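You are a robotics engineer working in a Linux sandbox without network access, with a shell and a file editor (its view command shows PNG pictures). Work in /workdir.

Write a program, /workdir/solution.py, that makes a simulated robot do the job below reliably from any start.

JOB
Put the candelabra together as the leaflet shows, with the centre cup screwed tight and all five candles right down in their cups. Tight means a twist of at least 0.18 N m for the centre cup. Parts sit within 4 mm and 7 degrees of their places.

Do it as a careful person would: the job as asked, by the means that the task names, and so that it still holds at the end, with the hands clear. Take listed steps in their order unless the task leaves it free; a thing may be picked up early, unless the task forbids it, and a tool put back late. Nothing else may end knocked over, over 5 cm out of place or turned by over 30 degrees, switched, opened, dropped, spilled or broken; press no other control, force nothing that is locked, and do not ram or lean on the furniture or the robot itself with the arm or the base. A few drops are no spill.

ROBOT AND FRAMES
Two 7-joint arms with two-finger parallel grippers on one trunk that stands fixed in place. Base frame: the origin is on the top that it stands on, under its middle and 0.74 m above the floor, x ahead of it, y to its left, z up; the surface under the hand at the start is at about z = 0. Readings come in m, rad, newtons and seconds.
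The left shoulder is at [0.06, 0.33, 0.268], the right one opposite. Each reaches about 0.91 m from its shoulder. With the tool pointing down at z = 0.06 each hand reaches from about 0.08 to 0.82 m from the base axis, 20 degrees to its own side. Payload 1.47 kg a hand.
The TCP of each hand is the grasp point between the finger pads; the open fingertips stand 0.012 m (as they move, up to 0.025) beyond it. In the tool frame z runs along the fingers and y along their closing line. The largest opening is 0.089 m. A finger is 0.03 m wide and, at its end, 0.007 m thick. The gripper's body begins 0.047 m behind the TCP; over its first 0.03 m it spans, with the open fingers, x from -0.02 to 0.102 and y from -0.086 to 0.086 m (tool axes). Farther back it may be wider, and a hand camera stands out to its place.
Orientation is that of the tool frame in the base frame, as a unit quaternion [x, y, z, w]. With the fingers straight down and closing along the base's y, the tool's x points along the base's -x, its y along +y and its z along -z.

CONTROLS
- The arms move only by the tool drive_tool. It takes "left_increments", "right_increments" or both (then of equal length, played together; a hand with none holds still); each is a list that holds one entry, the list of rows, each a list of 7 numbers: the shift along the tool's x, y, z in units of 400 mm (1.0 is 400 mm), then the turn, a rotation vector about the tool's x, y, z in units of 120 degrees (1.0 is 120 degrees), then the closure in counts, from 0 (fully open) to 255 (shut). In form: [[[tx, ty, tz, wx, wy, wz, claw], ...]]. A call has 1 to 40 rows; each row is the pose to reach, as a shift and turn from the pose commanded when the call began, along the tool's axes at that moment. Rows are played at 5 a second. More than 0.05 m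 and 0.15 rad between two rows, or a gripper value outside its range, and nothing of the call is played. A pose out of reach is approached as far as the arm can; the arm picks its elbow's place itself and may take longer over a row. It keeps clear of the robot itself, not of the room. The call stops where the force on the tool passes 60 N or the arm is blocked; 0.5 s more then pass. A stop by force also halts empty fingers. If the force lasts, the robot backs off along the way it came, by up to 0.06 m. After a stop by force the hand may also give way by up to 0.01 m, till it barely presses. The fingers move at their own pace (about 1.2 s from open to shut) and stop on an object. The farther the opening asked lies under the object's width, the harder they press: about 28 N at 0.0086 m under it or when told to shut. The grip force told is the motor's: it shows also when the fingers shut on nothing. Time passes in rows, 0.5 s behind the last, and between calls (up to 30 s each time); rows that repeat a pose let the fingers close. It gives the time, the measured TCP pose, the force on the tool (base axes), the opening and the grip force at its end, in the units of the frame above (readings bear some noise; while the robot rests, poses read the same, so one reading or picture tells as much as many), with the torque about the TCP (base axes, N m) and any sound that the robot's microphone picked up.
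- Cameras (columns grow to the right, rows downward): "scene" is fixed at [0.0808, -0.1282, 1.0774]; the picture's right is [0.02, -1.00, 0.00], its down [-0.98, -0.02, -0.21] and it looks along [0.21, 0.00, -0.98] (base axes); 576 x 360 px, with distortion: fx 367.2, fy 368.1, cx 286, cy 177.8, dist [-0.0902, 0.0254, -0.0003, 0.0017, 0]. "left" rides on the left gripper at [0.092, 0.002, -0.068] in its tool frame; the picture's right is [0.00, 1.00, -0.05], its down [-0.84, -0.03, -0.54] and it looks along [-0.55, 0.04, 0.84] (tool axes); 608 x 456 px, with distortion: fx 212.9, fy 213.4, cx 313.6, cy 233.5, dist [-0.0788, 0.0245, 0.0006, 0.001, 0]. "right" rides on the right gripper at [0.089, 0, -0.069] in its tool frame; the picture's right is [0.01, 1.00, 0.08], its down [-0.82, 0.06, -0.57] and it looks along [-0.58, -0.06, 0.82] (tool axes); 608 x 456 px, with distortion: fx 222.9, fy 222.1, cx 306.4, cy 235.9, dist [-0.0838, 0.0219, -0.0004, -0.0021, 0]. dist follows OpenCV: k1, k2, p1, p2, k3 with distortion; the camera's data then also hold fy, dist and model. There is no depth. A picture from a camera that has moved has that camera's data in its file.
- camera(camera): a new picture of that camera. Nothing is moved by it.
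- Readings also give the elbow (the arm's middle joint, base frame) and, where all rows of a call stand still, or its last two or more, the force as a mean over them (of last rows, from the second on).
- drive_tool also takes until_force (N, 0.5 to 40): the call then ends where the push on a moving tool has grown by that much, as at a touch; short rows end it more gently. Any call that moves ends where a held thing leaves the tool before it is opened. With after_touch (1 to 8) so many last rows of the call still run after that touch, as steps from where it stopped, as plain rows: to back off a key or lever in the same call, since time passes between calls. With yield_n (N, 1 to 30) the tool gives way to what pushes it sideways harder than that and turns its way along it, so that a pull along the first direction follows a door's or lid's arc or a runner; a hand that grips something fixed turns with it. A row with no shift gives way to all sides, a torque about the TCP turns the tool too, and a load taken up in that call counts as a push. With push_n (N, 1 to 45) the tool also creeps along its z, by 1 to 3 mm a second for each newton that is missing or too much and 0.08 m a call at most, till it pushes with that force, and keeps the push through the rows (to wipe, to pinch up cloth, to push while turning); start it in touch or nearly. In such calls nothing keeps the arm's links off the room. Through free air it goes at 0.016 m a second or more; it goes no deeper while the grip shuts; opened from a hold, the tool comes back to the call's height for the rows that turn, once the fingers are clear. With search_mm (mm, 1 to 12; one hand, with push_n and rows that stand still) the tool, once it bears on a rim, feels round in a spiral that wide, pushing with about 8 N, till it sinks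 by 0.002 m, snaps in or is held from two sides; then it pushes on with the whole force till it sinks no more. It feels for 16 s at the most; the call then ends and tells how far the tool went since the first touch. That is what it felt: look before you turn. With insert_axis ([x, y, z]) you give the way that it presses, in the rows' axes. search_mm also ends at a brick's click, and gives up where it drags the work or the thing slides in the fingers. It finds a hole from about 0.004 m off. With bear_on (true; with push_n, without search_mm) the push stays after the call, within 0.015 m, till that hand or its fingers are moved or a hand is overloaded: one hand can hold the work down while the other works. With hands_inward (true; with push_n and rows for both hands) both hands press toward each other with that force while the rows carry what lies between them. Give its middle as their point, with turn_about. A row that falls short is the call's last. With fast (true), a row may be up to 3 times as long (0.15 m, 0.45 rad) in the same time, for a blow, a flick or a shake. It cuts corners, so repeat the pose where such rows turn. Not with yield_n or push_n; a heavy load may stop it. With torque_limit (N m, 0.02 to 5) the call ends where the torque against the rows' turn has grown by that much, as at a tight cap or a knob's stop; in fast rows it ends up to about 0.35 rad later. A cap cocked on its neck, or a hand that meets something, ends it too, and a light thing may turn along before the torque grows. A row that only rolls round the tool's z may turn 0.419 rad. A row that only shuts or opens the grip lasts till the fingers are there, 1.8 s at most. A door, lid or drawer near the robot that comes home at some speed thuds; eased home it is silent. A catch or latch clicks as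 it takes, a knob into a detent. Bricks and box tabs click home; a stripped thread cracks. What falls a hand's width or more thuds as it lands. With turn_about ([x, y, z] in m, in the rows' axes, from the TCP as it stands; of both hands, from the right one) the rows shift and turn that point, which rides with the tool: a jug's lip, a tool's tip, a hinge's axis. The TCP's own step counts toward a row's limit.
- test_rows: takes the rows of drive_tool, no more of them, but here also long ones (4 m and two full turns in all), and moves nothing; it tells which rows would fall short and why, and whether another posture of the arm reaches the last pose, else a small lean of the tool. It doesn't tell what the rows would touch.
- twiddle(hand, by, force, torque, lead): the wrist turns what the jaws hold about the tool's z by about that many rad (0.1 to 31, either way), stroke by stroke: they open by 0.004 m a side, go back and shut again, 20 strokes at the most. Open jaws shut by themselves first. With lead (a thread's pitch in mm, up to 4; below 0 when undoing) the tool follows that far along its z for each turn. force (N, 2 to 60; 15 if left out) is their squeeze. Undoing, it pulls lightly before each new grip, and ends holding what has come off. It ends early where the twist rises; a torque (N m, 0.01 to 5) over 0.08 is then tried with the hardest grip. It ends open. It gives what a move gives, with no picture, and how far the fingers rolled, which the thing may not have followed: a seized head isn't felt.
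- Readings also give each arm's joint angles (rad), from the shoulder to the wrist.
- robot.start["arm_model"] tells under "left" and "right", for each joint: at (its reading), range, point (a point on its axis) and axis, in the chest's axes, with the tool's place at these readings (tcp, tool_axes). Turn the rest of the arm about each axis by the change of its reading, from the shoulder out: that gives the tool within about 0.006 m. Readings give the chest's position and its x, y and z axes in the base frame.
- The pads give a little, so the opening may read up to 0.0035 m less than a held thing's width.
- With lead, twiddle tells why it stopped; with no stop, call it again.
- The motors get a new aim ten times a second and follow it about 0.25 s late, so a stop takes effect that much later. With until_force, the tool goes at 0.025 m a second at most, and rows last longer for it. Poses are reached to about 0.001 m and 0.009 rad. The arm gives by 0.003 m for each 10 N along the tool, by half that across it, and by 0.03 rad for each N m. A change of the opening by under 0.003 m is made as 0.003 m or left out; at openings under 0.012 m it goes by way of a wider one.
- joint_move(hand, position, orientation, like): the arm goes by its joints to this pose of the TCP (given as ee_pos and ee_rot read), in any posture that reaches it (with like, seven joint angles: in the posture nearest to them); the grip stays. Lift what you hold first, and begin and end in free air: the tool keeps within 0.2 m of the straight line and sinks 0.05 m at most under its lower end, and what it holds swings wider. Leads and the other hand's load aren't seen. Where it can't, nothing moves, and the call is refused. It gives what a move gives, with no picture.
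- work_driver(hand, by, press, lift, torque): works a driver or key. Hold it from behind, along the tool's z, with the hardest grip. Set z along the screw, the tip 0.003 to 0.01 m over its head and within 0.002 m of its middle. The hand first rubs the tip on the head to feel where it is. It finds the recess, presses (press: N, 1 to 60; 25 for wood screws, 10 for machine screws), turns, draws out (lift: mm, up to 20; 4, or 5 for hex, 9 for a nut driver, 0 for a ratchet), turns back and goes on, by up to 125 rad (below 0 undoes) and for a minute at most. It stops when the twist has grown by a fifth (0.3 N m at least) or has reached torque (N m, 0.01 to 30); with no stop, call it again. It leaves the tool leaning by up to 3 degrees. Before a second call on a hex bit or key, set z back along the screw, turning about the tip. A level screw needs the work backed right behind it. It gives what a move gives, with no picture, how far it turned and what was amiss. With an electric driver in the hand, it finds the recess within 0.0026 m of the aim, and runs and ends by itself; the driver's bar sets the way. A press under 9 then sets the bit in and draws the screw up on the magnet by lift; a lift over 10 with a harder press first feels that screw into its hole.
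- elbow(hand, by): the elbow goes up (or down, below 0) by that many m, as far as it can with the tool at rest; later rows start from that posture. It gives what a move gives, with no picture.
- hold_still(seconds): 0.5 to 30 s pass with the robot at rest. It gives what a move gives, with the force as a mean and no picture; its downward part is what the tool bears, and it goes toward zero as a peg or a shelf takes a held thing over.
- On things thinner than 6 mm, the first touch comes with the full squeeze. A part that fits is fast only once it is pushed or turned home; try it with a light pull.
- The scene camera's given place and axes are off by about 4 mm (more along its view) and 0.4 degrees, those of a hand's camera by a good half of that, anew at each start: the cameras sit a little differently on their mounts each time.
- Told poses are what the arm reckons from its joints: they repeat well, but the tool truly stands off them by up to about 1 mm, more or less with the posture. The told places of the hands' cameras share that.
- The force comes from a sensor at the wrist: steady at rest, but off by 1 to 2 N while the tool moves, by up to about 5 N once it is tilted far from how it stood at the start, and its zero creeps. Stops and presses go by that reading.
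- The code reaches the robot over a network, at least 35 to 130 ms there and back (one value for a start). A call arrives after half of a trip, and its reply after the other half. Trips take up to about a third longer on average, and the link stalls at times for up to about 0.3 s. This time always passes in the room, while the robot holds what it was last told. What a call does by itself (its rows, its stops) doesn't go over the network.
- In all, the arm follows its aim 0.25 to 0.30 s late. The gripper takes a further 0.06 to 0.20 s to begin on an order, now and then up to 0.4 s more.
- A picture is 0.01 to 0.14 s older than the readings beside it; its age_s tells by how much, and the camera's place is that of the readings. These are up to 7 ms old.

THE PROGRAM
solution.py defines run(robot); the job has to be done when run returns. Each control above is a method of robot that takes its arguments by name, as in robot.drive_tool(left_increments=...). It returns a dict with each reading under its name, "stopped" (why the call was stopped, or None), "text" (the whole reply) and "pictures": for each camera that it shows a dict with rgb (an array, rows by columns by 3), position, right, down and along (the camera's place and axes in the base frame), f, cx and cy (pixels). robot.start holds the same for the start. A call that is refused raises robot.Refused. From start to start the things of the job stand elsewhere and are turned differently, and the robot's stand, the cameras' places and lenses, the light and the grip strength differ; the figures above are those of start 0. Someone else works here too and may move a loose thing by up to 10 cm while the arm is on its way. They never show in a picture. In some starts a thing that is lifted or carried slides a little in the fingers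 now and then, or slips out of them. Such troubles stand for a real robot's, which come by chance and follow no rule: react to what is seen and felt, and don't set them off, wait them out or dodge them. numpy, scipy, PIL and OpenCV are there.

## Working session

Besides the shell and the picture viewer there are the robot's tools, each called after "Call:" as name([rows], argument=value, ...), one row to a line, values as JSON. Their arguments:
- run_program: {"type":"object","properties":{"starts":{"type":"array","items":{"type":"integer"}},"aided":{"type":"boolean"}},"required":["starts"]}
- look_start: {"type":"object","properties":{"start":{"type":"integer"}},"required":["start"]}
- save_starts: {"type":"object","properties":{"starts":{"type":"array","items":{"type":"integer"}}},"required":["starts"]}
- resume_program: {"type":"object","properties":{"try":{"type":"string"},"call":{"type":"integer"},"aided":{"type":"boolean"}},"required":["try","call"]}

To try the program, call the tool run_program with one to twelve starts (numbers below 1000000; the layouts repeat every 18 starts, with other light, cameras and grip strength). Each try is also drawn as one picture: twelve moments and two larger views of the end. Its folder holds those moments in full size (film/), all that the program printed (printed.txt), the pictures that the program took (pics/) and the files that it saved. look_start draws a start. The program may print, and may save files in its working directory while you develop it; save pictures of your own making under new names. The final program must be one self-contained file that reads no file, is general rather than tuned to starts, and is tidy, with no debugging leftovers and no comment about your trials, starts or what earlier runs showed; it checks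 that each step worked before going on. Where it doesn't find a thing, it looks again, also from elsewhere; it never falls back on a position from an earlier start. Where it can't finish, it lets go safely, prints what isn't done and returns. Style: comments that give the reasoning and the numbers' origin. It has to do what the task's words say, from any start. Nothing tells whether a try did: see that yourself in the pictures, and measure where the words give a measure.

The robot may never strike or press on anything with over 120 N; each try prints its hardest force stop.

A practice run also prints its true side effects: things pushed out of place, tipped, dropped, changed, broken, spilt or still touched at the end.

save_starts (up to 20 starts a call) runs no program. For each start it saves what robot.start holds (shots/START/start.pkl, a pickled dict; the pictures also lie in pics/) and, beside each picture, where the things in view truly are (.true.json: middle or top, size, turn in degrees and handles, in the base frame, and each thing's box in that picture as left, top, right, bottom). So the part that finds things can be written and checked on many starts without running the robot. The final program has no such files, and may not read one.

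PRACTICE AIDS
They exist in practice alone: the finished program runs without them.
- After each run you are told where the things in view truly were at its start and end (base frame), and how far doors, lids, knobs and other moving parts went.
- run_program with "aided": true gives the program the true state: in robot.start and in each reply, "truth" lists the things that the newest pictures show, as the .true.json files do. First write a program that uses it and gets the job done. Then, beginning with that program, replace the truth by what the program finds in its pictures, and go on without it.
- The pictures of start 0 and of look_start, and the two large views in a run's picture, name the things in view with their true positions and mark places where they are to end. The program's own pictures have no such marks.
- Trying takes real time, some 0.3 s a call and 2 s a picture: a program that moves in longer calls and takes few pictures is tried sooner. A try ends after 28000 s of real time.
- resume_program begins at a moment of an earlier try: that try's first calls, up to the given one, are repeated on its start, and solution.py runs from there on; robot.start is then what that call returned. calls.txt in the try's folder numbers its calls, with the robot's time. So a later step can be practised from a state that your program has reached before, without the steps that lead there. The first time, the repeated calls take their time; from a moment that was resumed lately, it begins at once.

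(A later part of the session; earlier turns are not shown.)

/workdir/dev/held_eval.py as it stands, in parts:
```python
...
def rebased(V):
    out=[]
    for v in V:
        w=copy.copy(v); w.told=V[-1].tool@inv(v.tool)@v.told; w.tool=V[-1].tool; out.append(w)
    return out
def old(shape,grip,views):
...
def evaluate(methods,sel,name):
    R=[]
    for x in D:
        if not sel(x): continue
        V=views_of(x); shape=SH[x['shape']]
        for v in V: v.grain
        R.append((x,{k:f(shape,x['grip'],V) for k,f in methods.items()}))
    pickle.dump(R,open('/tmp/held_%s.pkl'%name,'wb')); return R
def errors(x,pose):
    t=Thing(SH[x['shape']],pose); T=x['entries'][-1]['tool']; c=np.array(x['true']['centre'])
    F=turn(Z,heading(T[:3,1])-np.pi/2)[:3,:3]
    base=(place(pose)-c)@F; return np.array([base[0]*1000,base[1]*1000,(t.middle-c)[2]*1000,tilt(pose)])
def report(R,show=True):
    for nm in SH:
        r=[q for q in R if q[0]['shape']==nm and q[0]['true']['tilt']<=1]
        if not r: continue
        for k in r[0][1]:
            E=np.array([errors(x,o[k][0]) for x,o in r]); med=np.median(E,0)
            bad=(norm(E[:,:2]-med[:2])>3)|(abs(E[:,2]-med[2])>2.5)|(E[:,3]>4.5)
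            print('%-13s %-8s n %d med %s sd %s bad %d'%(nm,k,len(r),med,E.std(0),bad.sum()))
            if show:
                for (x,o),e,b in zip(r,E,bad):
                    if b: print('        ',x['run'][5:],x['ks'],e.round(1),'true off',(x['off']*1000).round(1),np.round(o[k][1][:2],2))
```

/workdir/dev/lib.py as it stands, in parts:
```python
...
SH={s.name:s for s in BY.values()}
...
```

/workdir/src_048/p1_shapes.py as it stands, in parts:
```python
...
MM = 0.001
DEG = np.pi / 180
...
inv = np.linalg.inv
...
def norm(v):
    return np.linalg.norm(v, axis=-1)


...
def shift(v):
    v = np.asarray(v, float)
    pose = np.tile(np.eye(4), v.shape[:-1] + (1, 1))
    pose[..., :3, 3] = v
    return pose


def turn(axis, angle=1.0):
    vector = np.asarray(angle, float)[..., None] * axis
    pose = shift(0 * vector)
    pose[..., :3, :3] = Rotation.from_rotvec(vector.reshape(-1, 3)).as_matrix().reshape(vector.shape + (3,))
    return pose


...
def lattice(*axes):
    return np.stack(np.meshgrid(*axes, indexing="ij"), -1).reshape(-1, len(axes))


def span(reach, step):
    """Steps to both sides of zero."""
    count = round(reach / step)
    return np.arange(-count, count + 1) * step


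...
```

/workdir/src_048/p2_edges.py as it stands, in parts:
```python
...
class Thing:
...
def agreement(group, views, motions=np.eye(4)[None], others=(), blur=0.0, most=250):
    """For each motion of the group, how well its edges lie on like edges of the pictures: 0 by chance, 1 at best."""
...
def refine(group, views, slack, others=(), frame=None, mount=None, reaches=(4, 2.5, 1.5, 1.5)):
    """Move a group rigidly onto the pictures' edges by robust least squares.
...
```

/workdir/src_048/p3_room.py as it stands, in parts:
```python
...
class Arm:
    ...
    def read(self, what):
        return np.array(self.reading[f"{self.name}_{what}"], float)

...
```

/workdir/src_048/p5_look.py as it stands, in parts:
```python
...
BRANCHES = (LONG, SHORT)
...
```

View /workdir/view/h1.png

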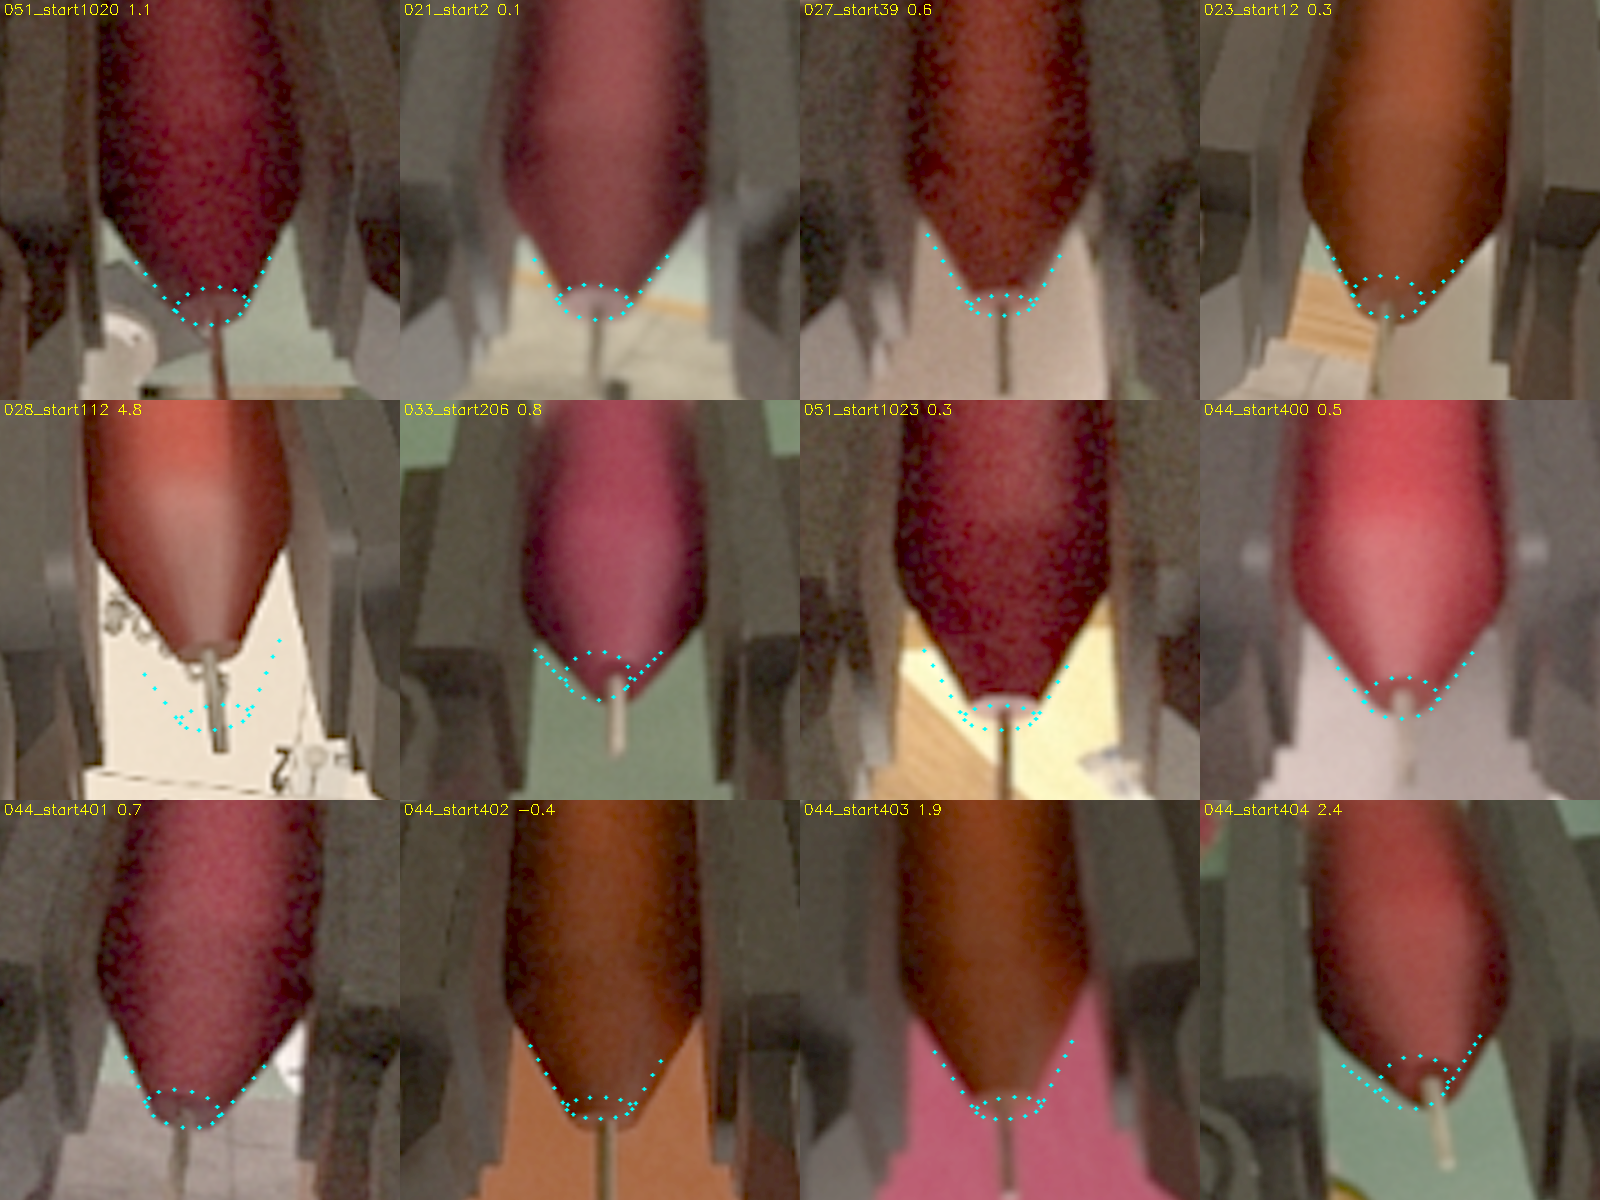

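```bash
cd /workdir && cat >> dev/held_eval.py <<'E'
def new(shape,grip,views,px=0.01,pp=0.01,pz=0.002,step=0.02,zs=0,pitch_slack=2,blur=1.5,zr=(-12,21)):
    tool, thing = views[-1].tool, Thing(shape, views[-1].tool @ grip)
    pads, swivel = tool @ shift(0.015 * Z), 3 * DEG * (thing.shape in BRANCHES)
    x, z, pitch, yaw = lattice(span(6 * MM, 1.5 * MM), np.arange(*zr, 1) * MM, span(9 * DEG, 3 * DEG), span(2 * swivel, 2 * DEG)).T
    motions = shift(-z[:,None]*Z) @ pads @ shift(x[:,None]*X) @ turn(Y, pitch) @ turn(Z, yaw) @ inv(pads)
    s=agreement([thing], views, motions, blur=blur)
    pen=px*abs(x)/MM+pp*abs(pitch)/DEG+pz*abs(z)/MM+step*(z!=0)
    k=(s-pen).argmax()
    thing.pose = motions[k] @ thing.pose
    refine([thing], views, [MM, MM, zs*MM, DEG, pitch_slack * DEG, swivel], frame=pads)
    return thing.pose,(s[pen==0].max(),s[k])
E
cat > /tmp/h2.py <<'E'
exec(open('dev/held_eval.py').read())
def f(**k): return lambda s,g,V:new(s,g,rebased(V),**k)
R=evaluate(dict(a=f(),b=f(zs=0.5,pitch_slack=1),c=f(px=0.02,pp=0.02,pitch_slack=1,step=0)),lambda x:len(x['ks'])==2 and x['shape']=='candle','a')
report(R)
E
cat > /tmp/h4.py <<'E'
exec(open('dev/held_eval.py').read())
def f(**k): return lambda s,g,V:new(s,g,rebased(V),**k)
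R=evaluate(dict(none=lambda s,g,V:(V[-1].tool@g,(0,0)),one=lambda s,g,V:old(s,g,V[-1:]),a=f(),c=f(px=0.02,pp=0.02,pitch_slack=1,step=0)),lambda x:len(x['ks'])==1 and x['shape']=='candle','b')
report(R)
E
export OMP_NUM_THREADS=1 OPENBLAS_NUM_THREADS=1; python3 /tmp/h2.py > /tmp/o2 & python3 /tmp/h4.py > /tmp/o4; wait; cat /tmp/o2; grep -v '\[0 0\]' /tmp/o4
```

```text
candle        a        n 422 med [1.39 0.03 0.62 0.52] sd [0.68 0.58 0.78 0.4 ] bad 5
         021_start2 [79, 80] [ 3.4 -0.3 -1.9  0.7] true off [0.9 0.2 0.1] [0.65 0.72]
         027_start39 [135, 136] [ 3.5  0.9 -2.   1.8] true off [-0.6 -0.3  1. ] [0.48 0.63]
         028_start112 [73, 74] [ 2.2 -0.1 -3.7  1. ] true off [ 0.8 -0.4  0. ] [0.52 0.58]
         044_start400 [75, 76] [ 2.3 -0.9 -2.6  1.1] true off [1.7 0.4 1.1] [0.52 0.59]
         044_start403 [102, 103] [ 1.8  0.3 -2.7  1.6] true off [0.3 1.2 0.9] [0.54 0.62]
candle        b        n 422 med [1.34 0.04 0.68 0.49] sd [0.7  0.58 0.76 0.37] bad 4
         021_start2 [79, 80] [ 3.4 -0.3 -1.9  0.7] true off [0.9 0.2 0.1] [0.65 0.72]
         028_start112 [73, 74] [ 2.1 -0.2 -3.1  0.8] true off [ 0.8 -0.4  0. ] [0.52 0.58]
         044_start400 [75, 76] [ 2.2 -0.9 -2.4  1. ] true off [1.7 0.4 1.1] [0.52 0.59]
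         044_start403 [102, 103] [ 1.9  0.3 -2.5  1.5] true off [0.3 1.2 0.9] [0.54 0.62]
candle        c        n 422 med [1.28 0.03 0.74 0.5 ] sd [0.71 0.58 0.84 0.31] bad 1
         044_start403 [102, 103] [ 1.9  0.3 -2.7  1.6] true off [0.3 1.2 0.9] [0.54 0.62]
candle        none     n 185 med [ 0.75 -0.06  0.65  0.15] sd [2.81 0.5  1.18 0.08] bad 31
candle        one      n 185 med [ 1.64 -0.08  0.83  0.84] sd [1.72 0.55 1.26 1.46] bad 23
         021_start7 [110] [ 6.   0.6 -1.3  1.1] true off [ 5.3  0.2 -4.6] [0.78 0.76]
         023_start15 [185] [7.7 0.5 0.1 4.1] true off [ 0.5 -0.1  0.5] [0.71 0.81]
         024_start18 [86] [ 8.6 -0.7  0.2  7.2] true off [ 1.   0.1 -1.3] [0.82 0.88]
         027_start36 [100] [5.1 0.6 0.1 5.7] true off [0.2 0.2 0.6] [0.82 0.91]
         027_start39 [110] [ 2.3  0.8 -1.5  8.3] true off [  9.2   0.1 -15.1] [0.44 0.68]
         028_start104 [79] [ 1.2  1.6 -3.7  0.8] true off [ 1.7 -0.1  2.8] [0.89 0.94]
         028_start104 [85] [3.6 0.3 0.8 5.9] true off [-1.4 -0.6  3.5] [0.95 0.96]
         028_start110 [101] [ 0.3  0.1 -3.   0.7] true off [ 0.3 -0.3  1.9] [0.75 0.87]
         028_start111 [124] [0.  0.2 0.7 7.3] true off [ 4.3 -0.  -8.6] [0.69 0.73]
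         033_start18 [92] [ 5.4 -0.4 -0.5  3.6] true off [ 4.9  0.  -9.4] [0.76 0.72]
         033_start205 [88] [-1.5  0.7 -4.2  0.8] true off [-0.7 -0.5 -0.1] [0.79 0.84]
         033_start206 [91] [ 5.6  0.2 -0.3  6.1] true off [0.7 0.3 0.3] [0.81 0.88]
         033_start212 [109] [6.1 1.1 1.  4.9] true off [ 2.4 -0.6 -2.6] [0.81 0.91]
         043_start302 [148] [ 9.2  0.5 -0.7  0.4] true off [ 0.3  0.7 -8.4] [0.55 0.8 ]
         043_start304 [258] [-1.9  0.1  1.7  2.3] true off [-1.2 -0.   1.7] [0.79 0.79]
         043_start308 [152] [-0.2 -0.1 -2.6  0.2] true off [0.3 0.1 1.3] [0.81 0.86]
         044_start406 [136] [ 1.3  0.2 -4.2  1. ] true off [ 3.6  0.6 -1.8] [0.79 0.79]
         044_start406 [154] [ 0.4 -0.8 -4.8  0.7] true off [0.6 0.5 1.7] [0.68 0.76]
         051_start1018 [90] [-1.   0.9 -6.   1.2] true off [ 0.1 -1.2  0.7] [0.72 0.82]
         051_start1018 [122] [ 6.9 -1.2 -1.8  2.3] true off [  9.9   0.5 -13.6] [0.76 0.85]
         051_start1019 [84] [ 0.6 -0.7 -3.1  0.5] true off [1.1 0.4 1.8] [0.67 0.79]
         051_start1022 [133] [6.4 0.3 0.2 4.7] true off [ 2.   0.1 -3.5] [0.8  0.87]
         051_start1022 [139] [ 5.2 -0.3  0.1  3.5] true off [ 1.9  0.  -3.5] [0.81 0.9 ]
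candle        a        n 185 med [ 1.57 -0.08  0.84  0.76] sd [1.52 0.55 2.17 1.48] bad 23
         021_start7 [110] [ 6.   0.6 -1.3  1.1] true off [ 5.3  0.2 -4.6] [0.67 0.67]
         023_start15 [185] [5.5 0.6 0.8 4.7] true off [ 0.5 -0.1  0.5] [0.53 0.62]
         023_start18 [246] [  2.   -0.8 -14.6   0.5] true off [0.5 0.7 1.8] [0.63 0.68]
         024_start26 [100] [ 5.4 -0.3  0.4  2.4] true off [ 2.   0.1 -1.6] [0.63 0.66]
         027_start39 [110] [ 2.7  0.8 -2.   9.3] true off [  9.2   0.1 -15.1] [0.35 0.6 ]
         028_start100 [113] [ 5.  -0.7 -2.8  2.3] true off [ 5.7  0.3 -4.4] [0.68 0.68]
         028_start104 [73] [ 4.2 -0.6  0.9  6.8] true off [-3.5 -0.3  6.1] [0.41 0.74]
         028_start104 [79] [ 1.4  1.5 -2.8  0.7] true off [ 1.7 -0.1  2.8] [0.47 0.78]
         028_start104 [85] [4.1 0.3 0.4 5.7] true off [-1.4 -0.6  3.5] [0.57 0.81]
         028_start110 [101] [ 1.1  0.1 -1.7  0.3] true off [ 0.3 -0.3  1.9] [0.56 0.59]
         028_start111 [124] [-0.4  0.2 -0.9  6.7] true off [ 4.3 -0.  -8.6] [0.52 0.67]
         033_start18 [92] [ 6.2 -0.5 -1.5  3.3] true off [ 4.9  0.  -9.4] [0.56 0.68]
         033_start205 [88] [-1.9  0.7 -3.9  1.1] true off [-0.7 -0.5 -0.1] [0.57 0.64]
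         033_start212 [82] [-1.1  0.4  3.4  0.2] true off [-1.  -0.3  2.1] [0.31 0.38]
         043_start304 [258] [-1.9  0.1  1.7  2.3] true off [-1.2 -0.   1.7] [0.57 0.57]
         043_start308 [152] [ 0.3 -0.2 -2.2  0.1] true off [0.3 0.1 1.3] [0.45 0.66]
         043_start309 [147] [ 0.7  0.3 -1.2  7.6] true off [  6.2  -0.1 -10.8] [0.51 0.69]
         044_start406 [136] [ 1.3  0.2 -4.2  1. ] true off [ 3.6  0.6 -1.8] [0.65 0.65]
         044_start406 [154] [  0.4  -1.  -18.9   0.7] true off [0.6 0.5 1.7] [0.57 0.7 ]
         044_start410 [94] [ 7.6 -0.4  0.6  6.6] true off [-1.1  1.1  1.3] [0.5  0.69]
         051_start1018 [90] [-1.3  1.  -4.6  1.4] true off [ 0.1 -1.2  0.7] [0.56 0.62]
         051_start1018 [122] [ 8.6 -1.3 -3.9  5.4] true off [  9.9   0.5 -13.6] [0.52 0.68]
         051_start1019 [84] [ 0.6 -0.7 -1.7  0.5] true off [1.1 0.4 1.8] [0.52 0.64]
candle        c        n 185 med [ 1.67 -0.1   0.88  0.67] sd [2.33 0.56 2.98 0.87] bad 25
         021_start7 [110] [ 6.1  0.6 -1.4  0.8] true off [ 5.3  0.2 -4.6] [0.67 0.67]
         023_start18 [246] [  1.9  -0.8 -14.7   0.4] true off [0.5 0.7 1.8] [0.63 0.68]
         023_start2 [138] [-0.9 -0.7 -2.3  0.4] true off [-0.   0.7 -0.5] [0.69 0.71]
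         027_start18 [100] [  0.7  -0.4 -14.1   0.6] true off [-0.2  0.4  0.8] [0.63 0.66]
         027_start32 [116] [ 6.4  0.3 -3.5  0.5] true off [ 4.5 -0.4 -6. ] [0.74 0.77]
         027_start39 [110] [17.5  1.5 -6.6  0.7] true off [  9.2   0.1 -15.1] [0.35 0.49]
         028_start100 [113] [ 4.6 -0.6 -2.   2.1] true off [ 5.7  0.3 -4.4] [0.68 0.69]
         028_start101 [85] [  0.8   1.4 -19.3   0.5] true off [ 0.5 -0.3  1.4] [0.43 0.49]
         028_start104 [73] [ 4.  -0.6  1.   7.4] true off [-3.5 -0.3  6.1] [0.41 0.71]
         028_start104 [79] [ 1.4  1.5 -2.8  0.7] true off [ 1.7 -0.1  2.8] [0.47 0.78]
         028_start104 [85] [3.4 0.3 0.9 4.9] true off [-1.4 -0.6  3.5] [0.57 0.78]
         028_start110 [101] [ 1.2  0.1 -1.7  0.3] true off [ 0.3 -0.3  1.9] [0.56 0.59]
         028_start111 [124] [ 8.7 -0.7 -3.1  0.6] true off [ 4.3 -0.  -8.6] [0.52 0.64]
         033_start18 [92] [ 9.2 -0.8 -2.2  1. ] true off [ 4.9  0.  -9.4] [0.56 0.68]
         033_start205 [38] [ 5.3 -0.  -1.5  0.9] true off [ 5.3 -0.3 -3.8] [0.7  0.73]
         033_start205 [88] [-1.1  0.7 -3.9  0.6] true off [-0.7 -0.5 -0.1] [0.57 0.64]
         043_start302 [148] [6.1 0.5 0.3 1.2] true off [ 0.3  0.7 -8.4] [0.41 0.53]
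         043_start304 [258] [-1.9  0.1  1.1  2.1] true off [-1.2 -0.   1.7] [0.57 0.58]
         043_start308 [152] [ 0.2 -0.2 -2.2  0.1] true off [0.3 0.1 1.3] [0.45 0.66]
         043_start309 [147] [11.9 -0.7 -4.5  0.5] true off [  6.2  -0.1 -10.8] [0.51 0.65]
         044_start406 [136] [ 1.4  0.2 -2.   0.8] true off [ 3.6  0.6 -1.8] [0.65 0.66]
         044_start406 [154] [  0.4  -1.  -18.9   0.6] true off [0.6 0.5 1.7] [0.57 0.7 ]
         051_start1018 [90] [-0.3  0.9 -4.7  0.7] true off [ 0.1 -1.2  0.7] [0.56 0.62]
         051_start1018 [122] [16.3 -0.6 -8.8  0.8] true off [  9.9   0.5 -13.6] [0.52 0.64]
         051_start1019 [84] [ 0.6 -0.7 -1.6  0.4] true off [1.1 0.4 1.8] [0.52 0.64]
```

```bash
cd /workdir && cat >> dev/held_eval.py <<'E'
def new2(shape,grip,views,ph=0.01,pp=0.02,pz=0.005,zs=0.5,pitch_slack=1,blur=1.5):
    tool, thing = views[-1].tool, Thing(shape, views[-1].tool @ grip)
    pads, swivel = tool @ shift(0.015 * Z), 3 * DEG * (thing.shape in BRANCHES)
    x, z, pitch, yaw = lattice(span(9 * MM, 1.5 * MM), span(15 * MM, 1.5 * MM), span(9 * DEG, 3 * DEG), span(2 * swivel, 2 * DEG)).T
    motions = pads @ shift(np.c_[x, 0 * x, z]) @ turn(Y, pitch) @ turn(Z, yaw) @ inv(pads)
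    s=agreement([thing], views, motions, blur=blur)
    w=np.c_[x,0*x,z]@tool[:3,:3].T
    pen=norm(w*(ph,ph,pz))/MM+pp*abs(pitch)/DEG
    k=(s-pen).argmax()
    thing.pose = motions[k] @ thing.pose
    refine([thing], views, [MM, MM, zs*MM, DEG, pitch_slack * DEG, swivel], frame=pads)
    return thing.pose,(s[pen==0].max(),s[k])
def report(R,show=True,xy=3,z=2.5):
    for nm in SH:
        r=[q for q in R if q[0]['shape']==nm and q[0]['true']['tilt']<=1]
        if not r: continue
        for k in r[0][1]:
            E=np.array([errors(x,o[k][0]) for x,o in r]); med=np.median(E,0)
            bad=(norm(E[:,:2]-med[:2])>xy)|(abs(E[:,2]-med[2])>z)|(E[:,3]>4.5)
            print('%-13s %-8s n %d med %s sd %s bad %d'%(nm,k,len(r),med,E.std(0),bad.sum()))
            if show and k!='none':
                for (x,o),e,b in zip(r,E,bad):
                    if b: print('        ',x['run'][5:],x['ks'],e.round(1),'true off',(x['off']*1000).round(1),np.round(o[k][1][:2],2))
E
cat > /tmp/h2.py <<'E'
exec(open('dev/held_eval.py').read())
def f(**k): return lambda s,g,V:new2(s,g,rebased(V),**k)
n=int(sys.argv[1])
R=evaluate(dict(a=f(),b=f(ph=0.02,pz=0.01),c=f(ph=0.01,pz=0.01),d=f(ph=0.01,pz=0.01,zs=0)),lambda x:len(x['ks'])==n and x['shape']=='candle','a%d'%n)
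report(R,xy=3 if n==2 else 20,z=2.5 if n==2 else 4)
E
export OMP_NUM_THREADS=1 OPENBLAS_NUM_THREADS=1; python3 /tmp/h2.py 2 > /tmp/o2 & python3 /tmp/h2.py 1 > /tmp/o4; wait; cat /tmp/o2 /tmp/o4
```

```text
candle        a        n 422 med [1.48 0.03 0.46 0.51] sd [0.79 0.58 1.35 0.31] bad 12
         024_start16 [78, 79] [ 3.5 -0.5 -2.1  0.5] true off [1.4 0.3 0.6] [0.51 0.59]
         027_start39 [127, 128] [-2.  -0.6 19.1  1.5] true off [-0.5 -0.1 19.1] [0.46 0.46]
         028_start112 [73, 74] [ 2.2 -0.1 -3.4  0.9] true off [ 0.8 -0.4  0. ] [0.52 0.59]
         033_start18 [113, 114] [ 2.4 -0.1 -2.9  0.2] true off [-0.5  0.   0.9] [0.65 0.69]
         033_start205 [90, 91] [ 3.9  2.5 -5.3  1.1] true off [ 0.2 -0.1  0.1] [0.31 0.38]
         044_start400 [75, 76] [ 2.2 -0.9 -2.3  0.9] true off [1.7 0.4 1.1] [0.52 0.57]
         044_start403 [102, 103] [ 2.   0.3 -2.7  1.6] true off [0.3 1.2 0.9] [0.54 0.62]
         044_start409 [91, 92] [ 2.4 -1.5 -2.5  0.7] true off [ 0.9  1.5 -0.2] [0.56 0.61]
         044_start409 [107, 108] [ 2.5  0.4 -2.4  2.2] true off [-1.  -0.8  0.1] [0.5  0.64]
         051_start1011 [86, 87] [ 3.3 -0.1 -2.2  1. ] true off [ 0.1  0.2 -0.4] [0.69 0.77]
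         051_start1015 [116, 117] [ 2.5 -0.2 -3.5  0.5] true off [-0.1 -0.   0.5] [0.59 0.64]
         051_start1018 [107, 108] [ 2.8  0.7 -2.4  1.5] true off [ 0.8 -0.8  0.4] [0.52 0.6 ]
candle        b        n 422 med [1.31 0.04 0.71 0.49] sd [0.72 0.58 1.16 0.29] bad 2
         023_start6 [94, 95] [ 1.  -0.1  3.2  0.9] true off [0.7 0.3 4.4] [0.61 0.68]
         027_start39 [127, 128] [-2.  -0.6 19.1  1.5] true off [-0.5 -0.1 19.1] [0.46 0.46]
candle        c        n 422 med [1.42 0.04 0.53 0.49] sd [0.77 0.58 1.27 0.29] bad 8
         024_start16 [78, 79] [ 3.5 -0.5 -2.1  0.5] true off [1.4 0.3 0.6] [0.51 0.59]
         027_start39 [127, 128] [-2.  -0.6 19.1  1.5] true off [-0.5 -0.1 19.1] [0.46 0.46]
         028_start112 [73, 74] [ 1.8 -0.2 -2.   0.4] true off [ 0.8 -0.4  0. ] [0.52 0.57]
         028_start116 [79, 80] [ 0.9  0.6 -2.   1. ] true off [-0.1  0.1  0. ] [0.47 0.52]
         044_start400 [75, 76] [ 2.2 -0.9 -2.3  0.9] true off [1.7 0.4 1.1] [0.52 0.57]
         044_start403 [102, 103] [ 2.   0.3 -2.7  1.6] true off [0.3 1.2 0.9] [0.54 0.62]
         044_start409 [91, 92] [ 2.4 -1.5 -2.5  0.7] true off [ 0.9  1.5 -0.2] [0.56 0.61]
         051_start1011 [86, 87] [ 3.3 -0.1 -2.2  1. ] true off [ 0.1  0.2 -0.4] [0.69 0.77]
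candle        d        n 422 med [1.46 0.03 0.34 0.51] sd [0.77 0.58 1.29 0.34] bad 8
         024_start16 [78, 79] [ 3.6 -0.5 -2.4  0.4] true off [1.4 0.3 0.6] [0.51 0.59]
         027_start39 [127, 128] [-1.9 -0.6 19.1  1.5] true off [-0.5 -0.1 19.1] [0.46 0.46]
         027_start39 [135, 136] [ 3.8  0.9 -2.4  2.2] true off [-0.6 -0.3  1. ] [0.48 0.64]
         044_start400 [75, 76] [ 2.3 -0.9 -2.7  1. ] true off [1.7 0.4 1.1] [0.52 0.57]
         044_start403 [102, 103] [ 2.   0.2 -2.8  1.6] true off [0.3 1.2 0.9] [0.54 0.62]
         044_start409 [91, 92] [ 2.4 -1.5 -2.4  0.6] true off [ 0.9  1.5 -0.2] [0.56 0.61]
         044_start409 [107, 108] [ 2.3  0.4 -2.2  1.9] true off [-1.  -0.8  0.1] [0.5  0.62]
         051_start1011 [86, 87] [ 3.4 -0.1 -2.5  1.2] true off [ 0.1  0.2 -0.4] [0.69 0.77]
candle        a        n 185 med [ 1.5  -0.07  0.9   0.5 ] sd [1.67 0.56 1.35 0.39] bad 7
         027_start39 [110] [ 9.9  0.9 -3.2  0.9] true off [  9.2   0.1 -15.1] [0.35 0.61]
         028_start110 [101] [ 0.6  0.1 -3.2  0.5] true off [ 0.3 -0.3  1.9] [0.56 0.64]
         033_start205 [88] [-0.9  0.7 -4.4  0.5] true off [-0.7 -0.5 -0.1] [0.57 0.64]
         044_start406 [136] [ 1.3  0.2 -4.1  1. ] true off [ 3.6  0.6 -1.8] [0.65 0.66]
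         044_start406 [154] [ 0.4 -0.8 -3.2  0.7] true off [0.6 0.5 1.7] [0.57 0.64]
         051_start1018 [90] [-0.1  0.8 -6.6  0.6] true off [ 0.1 -1.2  0.7] [0.56 0.61]
         051_start1018 [122] [10.8 -1.4 -4.6  0.9] true off [  9.9   0.5 -13.6] [0.52 0.69]
candle        b        n 185 med [ 1.5  -0.07  0.91  0.52] sd [1.78 0.55 1.18 0.46] bad 3
         027_start39 [110] [11.9  1.2 -4.2  0.7] true off [  9.2   0.1 -15.1] [0.35 0.59]
         044_start406 [136] [ 1.3  0.2 -3.7  1. ] true off [ 3.6  0.6 -1.8] [0.65 0.65]
         051_start1018 [122] [13.6 -0.8 -6.8  1.2] true off [  9.9   0.5 -13.6] [0.52 0.65]
candle        c        n 185 med [ 1.63 -0.07  0.89  0.49] sd [1.52 0.55 1.02 0.42] bad 2
         044_start406 [136] [ 1.3  0.2 -3.7  1. ] true off [ 3.6  0.6 -1.8] [0.65 0.65]
         051_start1018 [122] [ 9.4 -1.2 -3.5  1.1] true off [  9.9   0.5 -13.6] [0.52 0.7 ]
candle        d        n 185 med [ 1.63 -0.06  0.81  0.56] sd [1.61 0.55 1.03 0.48] bad 2
         044_start406 [136] [ 1.3  0.2 -4.2  1. ] true off [ 3.6  0.6 -1.8] [0.65 0.65]
         051_start1018 [122] [10.2 -1.3 -4.1  0.8] true off [  9.9   0.5 -13.6] [0.52 0.7 ]
```

```bash
cd /workdir && cat dev/lowers.py; grep -h '^\* lower' runs/0{24,27,28,33,43,44,51}_*/printed.txt | awk '{for(i=1;i<=NF;i++) if($i=="calls") print $3, $(i-1), $(i+1)}' | sort | uniq -c
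```

```text
import re,sys
for d in sys.argv[2:]:
    print('==',d); seq=[]
    for l in open(d+'/printed.txt'):
        m=re.match(r'\s+\[\d+\] (\S*)<lower\S* . \[(.*?)\].* F \[(.*?)\]',l)
        if m: seq.append(('s' if 'went since' in l else m[1][0],[float(x) for x in m[2].split()],float(m[3].split()[2])))
        if l.startswith('* lower'):
            show=sys.argv[1] in l
            if show: print('  ',l.split()[2][:5],' '.join('%s%.1f/%.0fN'%(k,p[2]-seq[-1][1][2],f) for k,p,f in seq),l[l.index('off'):].split(' (')[0].replace('(tool)',''),end=' ')
            seq=[]
        elif l.startswith('* gauge') and 'show' in dir() and show: print(' '.join(l.split()[2:])[:64]); show=False
      1 bead False 6
     31 bead True 1
     19 bead True 2
     23 bead True 3
      4 bead True 4
      1 bead True 5
      1 candle False 10
     10 candle True 3
    255 candle True 4
     62 candle True 5
     29 candle True 6
      1 candle True 8
     52 centre True 1
     12 centre True 2
     10 centre True 3
      1 drip False 9
    164 drip True 1
     92 drip True 2
     37 drip True 3
     25 long True 1
      1 long True 2
     42 long True 3
      8 long True 4
      1 long True 5
      2 long True 7
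      1 short False 10
     22 short True 1
     23 short True 2
     26 short True 3
      3 short True 4
      1 short True 5
      1 short True 7
```

```bash
cd /workdir && sed -n 75,235p src/p3_room.py
```

```text
# ---------------------------------------------------------------------------

HANDS = ("left", "right")
DOWN = turn(Y, np.pi)
ROW_SHIFT, ROW_TURN = 0.02, 0.1  # an easy pace, at 5 rows a second


class Trouble(Exception):
    """A step did not work out."""


class NoWay(Trouble):
    """A move was not made, so nothing has been disturbed."""


class Hopeless(Exception):
    """Trying again is of no use."""


def pinch(gap, margin):
    """A cost that is 0 with the margin kept and 1 at touch."""
    return (1 - gap / margin).clip(0, None) ** 2


TOO_RISKY = 1.25  # a little over 1, since the hand and the map are modelled on the large side


def box_gap(points, boxes):
    """Each point's distance from the nearest box; below zero inside."""
    beyond = np.maximum(boxes[:, None, 0] - points, points - boxes[:, None, 1])
    return (norm(beyond.clip(0, None)) + beyond.max(-1).clip(None, 0)).min(0)


def straight(start, goal, step):
    """Poses a row apart, from start (left out) to goal."""
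    move = inv(start) @ goal
    rows = int(max(norm(place(move)) / step, norm(rotvec(move)) / ROW_TURN)) + 1
    shares = np.arange(1, rows + 1) / rows
    return start @ shift(shares[:, None] * place(move)) @ turn(rotvec(move), shares)


def legs(a, b, step):
    """Joint angles from a (left out) to b; the last joint has a short lever and may go thrice as far."""
    return np.linspace(a, b, int(np.ceil((abs(b - a) / (1, 1, 1, 1, 1, 1, 3)).max() / step)) + 1)[1:]


class Arm:
    def __init__(self, robot, name):
        self.robot, self.name, self.reading = robot, name, robot.start
        model, chest = robot.start["arm_model"][name], shift(robot.start["chest position"])
        chest[:3, :3] = np.transpose(robot.start["chest axes"])
        self.rest, self.range = np.array(model["at"]), np.array(model["range"])
        self.pivots, self.axes = carry(chest, np.array(model["point"])), unit(np.array(model["axis"]) @ chest[:3, :3].T)
        self.rest_tool = shift(model["tcp"])
        self.rest_tool[:3, :3] = np.transpose(model["tool_axes"])
        self.rest_tool = chest @ self.rest_tool
        self.shoulder = self.pivots[0]
        self.mount = Mount()
        self.aim, self.claw = self.pose, 0
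        # The thing in the hand, the grasp chosen, its true pose in the tool frame, and the opening on taking it.
        self.held, self.grasp, self.grip, self.width = None, None, None, 0.0
        self.tried = []  # tool poses that it has gone for in the present step
        self.first_view = self.look()
        self.eye = carry(inv(self.pose), self.first_view.eye)

    def read(self, what):
        return np.array(self.reading[f"{self.name}_{what}"], float)

    @property
    def pose(self):
        return shift(self.read("ee_pos")) @ turn(Rotation.from_quat(self.read("ee_rot")).as_rotvec())

    @property
    def opening(self):
        return float(self.read("opening"))

    def look(self):
        picture = self.robot.camera(camera=self.name)["pictures"][self.name]
        return View(picture, self.mount, self.pose, self.opening)

    def chain(self, angles):
        """Tool poses, joint pivots and joint axes for rows of joint angles."""
        pose, pivots, axes = shift(0 * angles[:, :3]), [], []
        for pivot, axis, angle in zip(self.pivots, self.axes, (angles - self.rest).T):
            pivots.append(pose[:, :3, :3] @ pivot + place(pose))
            axes.append(pose[:, :3, :3] @ axis)
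            pose = pose @ about(pivot, turn(axis, angle))
        return pose @ self.rest_tool, np.stack(pivots, 1), np.stack(axes, 1)

    def solve(self, poses):
        """Joint angles for tool poses with the elbow up (third joint at 0), and by how much they miss."""
        bearing = heading(place(poses) - 0.25 * poses[:, :3, 2] - self.shoulder)
        side = np.sign(self.axes[0, 2])  # the arms mirror each other
        angles = np.tile([0, 0, 0, 1.2, 0, 1.2, 0.0], (len(poses), 1))
        angles[:, 0] = side * bearing
        angles[:, 6] = side * (bearing - heading(poses[:, :3, 1]) - np.pi / 2)
        for _ in range(14):
            tool, pivots, axes = self.chain(angles)
            error = np.hstack([place(poses) - place(tool), 0.3 * rotvec(poses @ inv(tool))])
            jacobian = np.dstack([np.cross(axes, place(tool)[:, None] - pivots), 0.3 * axes])
            jacobian[:, 2] = 0
            damped = jacobian.swapaxes(1, 2) @ jacobian + 1e-4 * np.eye(6)
            step = (jacobian @ np.linalg.solve(damped, error[..., None]))[..., 0]
            angles += step / np.maximum(1, abs(step).max(1, keepdims=True) / 0.4)
        return wrap(angles), norm(error)

    def balls(self, angles):
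        """The arm as spheres (x, y, z, radius): upper arm and elbow, forearm and wrist, hand, camera."""
        tool, pivots, _ = self.chain(angles)
        shoulder, elbow, wrist, flange = pivots[:, 0], pivots[:, 3], pivots[:, 5], pivots[:, 6]
        eye = tool[:, :3, :3] @ self.eye + place(tool)
        spheres = [(a + share * (b - a), radius) for a, b, sizes in (
            (shoulder, elbow, {0: 0.11, 0.35: 0.08, 0.7: 0.09, 1: 0.11}),
            (elbow, wrist, {0.25: 0.08, 0.5: 0.06, 0.75: 0.06, 1: 0.07}),
            (flange, place(tool), {-0.6: 0.06, 0: 0.06, 0.5: 0.08, 0.9: 0.05})) for share, radius in sizes.items()]
        return np.stack([np.c_[centre, np.full(len(angles), radius)] for centre, radius in spheres + [(eye, 0.035)]], 1)

    def note(self, reading, aim=None):
        """Take in a reply, and check that the load is still in the hand."""
        self.reading = reading
        # Rows count from the commanded pose, which the motors follow in steps of 1 mm and 0.5 degrees.
        # Keeping track of it avoids adding up these roundings.
        self.aim = self.pose if aim is None or self.miss(aim) > 4 * MM else aim
        if self.held:
            self.held.pose = self.pose @ self.grip
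            if self.opening < self.width - 3 * MM:
                lost, self.held = self.held, None
                raise Trouble(f"the {lost.shape.name} slipped out of the {self.name} hand")
        return reading["stopped"]

    def order(self, control, aim=None, **arguments):
        """Have the robot move this arm. Tells why it stopped early, or None."""
        try:
            return self.note(control(**arguments), aim)
        except self.robot.Refused as refusal:
            raise NoWay(f"the {self.name} arm refused a move: {refusal}") from refusal

    def miss(self, goal):
        return apart(self.pose, goal)

    def rows(self, poses):
        moves = inv(self.aim) @ poses
        rows = np.c_[place(moves) / 0.4, rotvec(moves) / (120 * DEG), np.full(len(moves), self.claw)]
        return {f"{self.name}_increments": [rows.tolist()]}

    def reaches(self, poses):
        """Ask the robot, which knows its own shape better than the spheres tell it."""
        return "fall short" not in self.robot.test_rows(**self.rows(poses))["text"]

    def drive(self, poses, **options):
        return self.order(self.robot.drive_tool, poses[-1], **self.rows(poses), **options)

    def move(self, *goals):
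        rows = [[*straight(start, goal, ROW_SHIFT), goal] for start, goal in zip((self.aim, *goals), goals)]
        if self.drive(np.concatenate(rows)) or self.miss(goals[-1]) > 0.01:
            raise Trouble(f"the {self.name} hand was held up")

    def feel(self, goal, force, step=4 * MM):
        """Move toward a pose till the push has grown by so many newtons. Tells whether it did."""
        start, way = self.aim, place(goal) - place(self.aim)
        if not self.drive(straight(start, goal, max(step, norm(way) / 39)), until_force=force):
```

```bash
cd /workdir && sed -n 235,417p src/p3_room.py
```

```text
        if not self.drive(straight(start, goal, max(step, norm(way) / 39)), until_force=force):
            return False
        self.aim = shift(unit(way) * (unit(way) @ (place(self.pose) - place(goal)))) @ goal
        return True

    def press(self, force, seconds, wring=0.0, **options):
        """Push the load down along its axis, following whatever gives way, and turn it to and fro by wring."""
        # The last stroke is a clockwise one: had the centre cup followed its candle, that would draw it tight again.
        rolls = turn(Z, wring * np.sin(np.arange(1, round(5 * seconds) + 1) * np.pi / 8) ** 2)
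        load = self.grip if self.held else DOWN
        self.drive(self.aim @ load @ rolls @ inv(load), push_n=force, insert_axis=(-load[:3, 2]).tolist(), **options)
        self.aim = self.pose

    def swing(self, goal, angles):
        stop = self.order(self.robot.joint_move, goal, hand=self.name, position=place(goal).tolist(),
                          orientation=Rotation.from_matrix(goal[:3, :3]).as_quat().tolist(), like=angles.tolist())
        if stop:
            raise Trouble(f"the {self.name} arm did not get there: {stop}")

    def open_to(self, opening):
        self.claw = int(np.clip(255 * (1 - opening / WIDEST), 0, 255))
        self.drive(np.array([self.aim] * 2))


class Planner:
    """Moves the arms clear of the table, the things on it and each other."""

    def __init__(self, robot):
        self.robot, self.arms = robot, [Arm(robot, name) for name in HANDS]
        self.table, self.things = Table([arm.shoulder for arm in self.arms]), []
        fixed = [View(picture, Mount()) for name, picture in robot.start["pictures"].items() if name not in HANDS]
        for view in fixed + [arm.first_view for arm in self.arms]:
            self.table.carve(view)

    def other(self, arm):
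        return self.arms[arm is self.arms[0]]

    def obstacles(self, skip=()):
        return np.concatenate([self.table.clutter()] + [thing.cloud for thing in self.things if thing not in skip])

    def judge(self, arm, openings, points, alone=False, berth=0.0):
        """A function that gives the risk of tool poses: 0 is easy, from 1 on something touches or is out of reach.

        points are the obstacles on the table; within berth of them the hand counts as touching, at any of the openings.
        alone leaves out the hand's load and the other arm, which will make room.
        """
        bodies = [(np.eye(4), hand_boxes(opening)) for opening in np.atleast_1d(openings)]
        if arm.held and not alone:
            bodies.append((arm.grip, np.array([[arm.held.shape.low, arm.held.shape.high]])))
        corners = np.concatenate([carry(frame, lattice(*box.T)) for frame, boxes in bodies for box in boxes])
        tree = cKDTree(points)
        # The camera pole at the origin and the arms' columns are higher than the table's map.
        balls = [(0, 0, z, 0.05) for z in np.arange(0.05, 0.9, 0.05)]
        balls += [(*a.shoulder[:2], z, 0.065) for a in self.arms for z in np.arange(0.05, 0.3, 0.05)]
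        rival = self.other(arm).balls(self.other(arm).read("joint angles")[None])[0]
        balls = np.vstack([balls, rival[:1] if alone else rival])

        def gap(pose, spots):
            return np.min([box_gap(carry(inv(pose @ frame), spots), boxes) for frame, boxes in bodies], axis=0)

        def risk(poses, angles=None):
            angles, miss = arm.solve(poses) if angles is None else (angles, np.zeros(len(poses)))
            spare = np.minimum(angles - arm.range[:, 0], arm.range[:, 1] - angles)
            links, outer = arm.balls(angles)[:, 2:9], carry(poses, corners)
            centres, radii = links[:, 2:, :3], links[:, 2:, 3]  # of the forearm and wrist
            cost = norm(np.transpose([
                np.minimum(miss / MM, 10),
                pinch(spare, 0.45).sum(1),  # near a joint's end the elbow swings out
                pinch(2 - angles[:, 0], 0.3),  # from behind the camera pole there is hardly a way back
                pinch(2.75 - angles[:, 3], 0.4) + pinch(angles[:, 3] - 0.5, 0.4),  # the elbow folded up, or straight
                pinch(angles[:, 5] - 0.1, 0.4),  # a straight wrist is singular
                pinch(2.2 - abs(angles[:, 4]), 0.7),
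                pinch((norm(centres[:, :, None] - balls[:, :3]) - radii[..., None] - balls[:, 3]).min((1, 2)), 0.03),
                pinch((tree.query(centres, distance_upper_bound=0.15)[0] - radii).min(1), 0.03),
                pinch((self.table.inset(links) - links[..., 3]).min(1) + 0.02, 0.04),
                pinch(self.table.inset(outer).min(1) + 0.01, 0.04),
                pinch(outer[..., 2].min(1) - self.table.level, 1.5 * MM),
                pinch(carry(poses, arm.eye[None])[:, 0, 2] - 0.02 - self.table.level, 0.015)]))
            for index in np.flatnonzero(cost < 5):
                pose = poses[index]
                near = points[((points > outer[index].min(0) - 0.03) & (points < outer[index].max(0) + 0.03)).all(1)]
                cost[index] = norm([cost[index], pinch(gap(pose, near).min(initial=1) - berth, 0.02),
                                    pinch((gap(pose, balls[:, :3]) - balls[:, 3]).min(), 0.03)])
            return cost

        return risk

    def routes(self, arm, goal):
        """Ways to a goal as lists of joint angles, the plainest and lowest first."""
        ends = np.array([arm.pose, goal])
        now, ((_, end), (_, short)) = arm.read("joint angles"), arm.solve(ends)
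        floors = [0] + [z for z in (0.17, 0.23, 0.29, 0.35, 0.42) if z > ends[:, 2, 3].min()]
        # A detour rolls the hand at one spot of the way only, drawn in toward the shoulder and away from walls.
        for detour, floor in itertools.product([None, *lattice((0.5, 0, 1), (0, 0.1, 0.2))], floors):
            lifts = (floor - ends[:, 2, 3]).clip(0, None)
            corners, miss = arm.solve(shift(lifts[:, None] * Z) @ ends)
            a, b = np.where(lifts[:, None] > 0, corners, [now, end])
            route, misses = [now, a, b, end], [short, *miss[lifts > 0]]
            if detour is not None:
                spot = arm.chain((a + detour[0] * (b - a))[None])[0]
                via, miss = arm.solve(shift(detour[1] * unit((arm.shoulder - place(spot)) * (1, 1, 0))) @ spot)
                route[2:2] = np.r_[via[0, :6], a[6]], np.r_[via[0, :6], b[6]]
                misses.append(miss[0])
            if max(misses) < MM:
                yield route

    def travel(self, arm, goal, yielding=False):
        """Long moves go by the joints: along rows the arm would swing its elbow out as the hand turns."""
        if not yielding:
            self.make_room(arm, goal)
        points, best, least = self.obstacles([arm.held]), None, np.inf
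        if self.judge(arm, arm.opening, points)(goal[None])[0] > TOO_RISKY:
            raise NoWay(f"no room for the {arm.name} hand")
        risk = self.judge(arm, arm.opening, points, berth=5 * MM)  # the joints don't keep quite in step
        for route in self.routes(arm, goal):
            angles = np.concatenate([route[:1]] + [legs(a, b, 0.04) for a, b in zip(route, route[1:])])
            risks = risk(arm.chain(angles)[0], angles)
            # A tight start or goal is no fault of the way; what counts is a risk that rises in between.
            rises = risks - np.maximum(np.minimum.accumulate(risks), np.minimum.accumulate(risks[::-1])[::-1])
            cost = (rises ** 3).sum()
            if rises.max() < 0.95 and cost < least - 0.01:
                best, least = route, cost
            if least < 0.01:
                break
        if best is None:
            raise NoWay(f"no free way for the {arm.name} hand")
        for angles in np.concatenate([legs(a, b, 1.0) for a, b in zip(best, best[1:])])[:-1]:
            arm.swing(arm.chain(angles[None])[0][0], angles)
        arm.swing(goal, best[-1])

    def make_room(self, arm, goal):
        """Take the other arm away from this one's way to a goal."""
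        ways = [np.linspace(*arm.solve(shift(rise * Z) @ np.array([arm.pose, goal]))[0], 6) for rise in (0, 0.15)]
        self.park(self.other(arm), arm.balls(np.concatenate(ways)).reshape(-1, 4))

    def park(self, arm, busy):
        """If an arm is near these spheres, draw it in, high up by its shoulder."""
        def crowding(angles):
            balls = arm.balls(angles)[:, 2:, None]
            return pinch((norm(balls[..., :3] - busy[:, :3]) - balls[..., 3] - busy[:, 3]).min((1, 2)), 0.25)

        now = crowding(arm.read("joint angles")[None])[0]
        if now < 0.3:
            return
        outward = np.sign(arm.shoulder[1]) * np.arange(-40, 121, 20) * DEG  # never behind the camera pole
        bearing, radius, height, roll = lattice(outward, (0.23, 0.32), (0.34, 0.48, 0.62), span(1.6, 1.6)).T
        spots = (shift(arm.shoulder * (1, 1, 0)) @ turn(Z, bearing) @ shift(np.c_[radius, 0 * radius, height])
                 @ turn(Z, np.pi + roll) @ DOWN)
        crowded, risk = crowding(arm.solve(spots)[0]), self.judge(arm, arm.opening, self.obstacles())(spots)
        cost = crowded + risk + 0.3 * height + 0.1 * arm.miss(spots)
        for index in np.argsort(cost)[:12]:
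            if risk[index] < 0.7 and crowded[index] < 0.8 * now:
                with contextlib.suppress(NoWay):
                    self.travel(arm, spots[index], yielding=True)
                    return

    def look_at(self, point, distance, arms=None, bearing=None):
        """A picture of a point from above, by the hand that gets there best; None if neither does.

        With a bearing the camera stands 25 degrees off the vertical to that side.
        """
        yaw, lean, slant = lattice(np.arange(12) * 30 * DEG, (0, 20 * DEG), (15 * DEG, 25 * DEG, 35 * DEG)).T
        # The fingers hide what lies more than 40 degrees from the tool's axis.
        rays = np.c_[-np.sin(slant), 0 * slant, np.cos(slant)]
        poses = shift(point) @ turn(Z, yaw) @ turn(Y, lean) @ DOWN
        sight = -(poses[:, :3, :3] @ rays[..., None])[..., 0]
        wanted = Z if bearing is None else (turn(Z, bearing) @ turn(Y, 25 * DEG))[:3, 2]
        options = []
        for arm in arms or [arm for arm in self.arms if not arm.held]:
            spots = poses @ shift(-distance * rays - arm.eye)
            # Nothing may come between the fingers, as they are set for the next grasp right there.
            risk = self.judge(arm, (0, WIDEST / 2, WIDEST), self.obstacles(), alone=True, berth=0.01)(spots)
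            cost = risk + 0.5 * norm(sight - wanted) + 0.2 * abs(slant - 25 * DEG) + 0.2 * arm.miss(spots)
            options += [(cost[i], arm, spots[i]) for i in np.argsort(cost)[:2] if risk[i] < 0.7]
        for _, arm, spot in sorted(options, key=lambda option: option[0]):
            with contextlib.suppress(NoWay):
                self.travel(arm, spot)
                if arm.claw:
                    arm.open_to(WIDEST)
                view = arm.look()
                self.table.carve(view)
                return view
        return None
```

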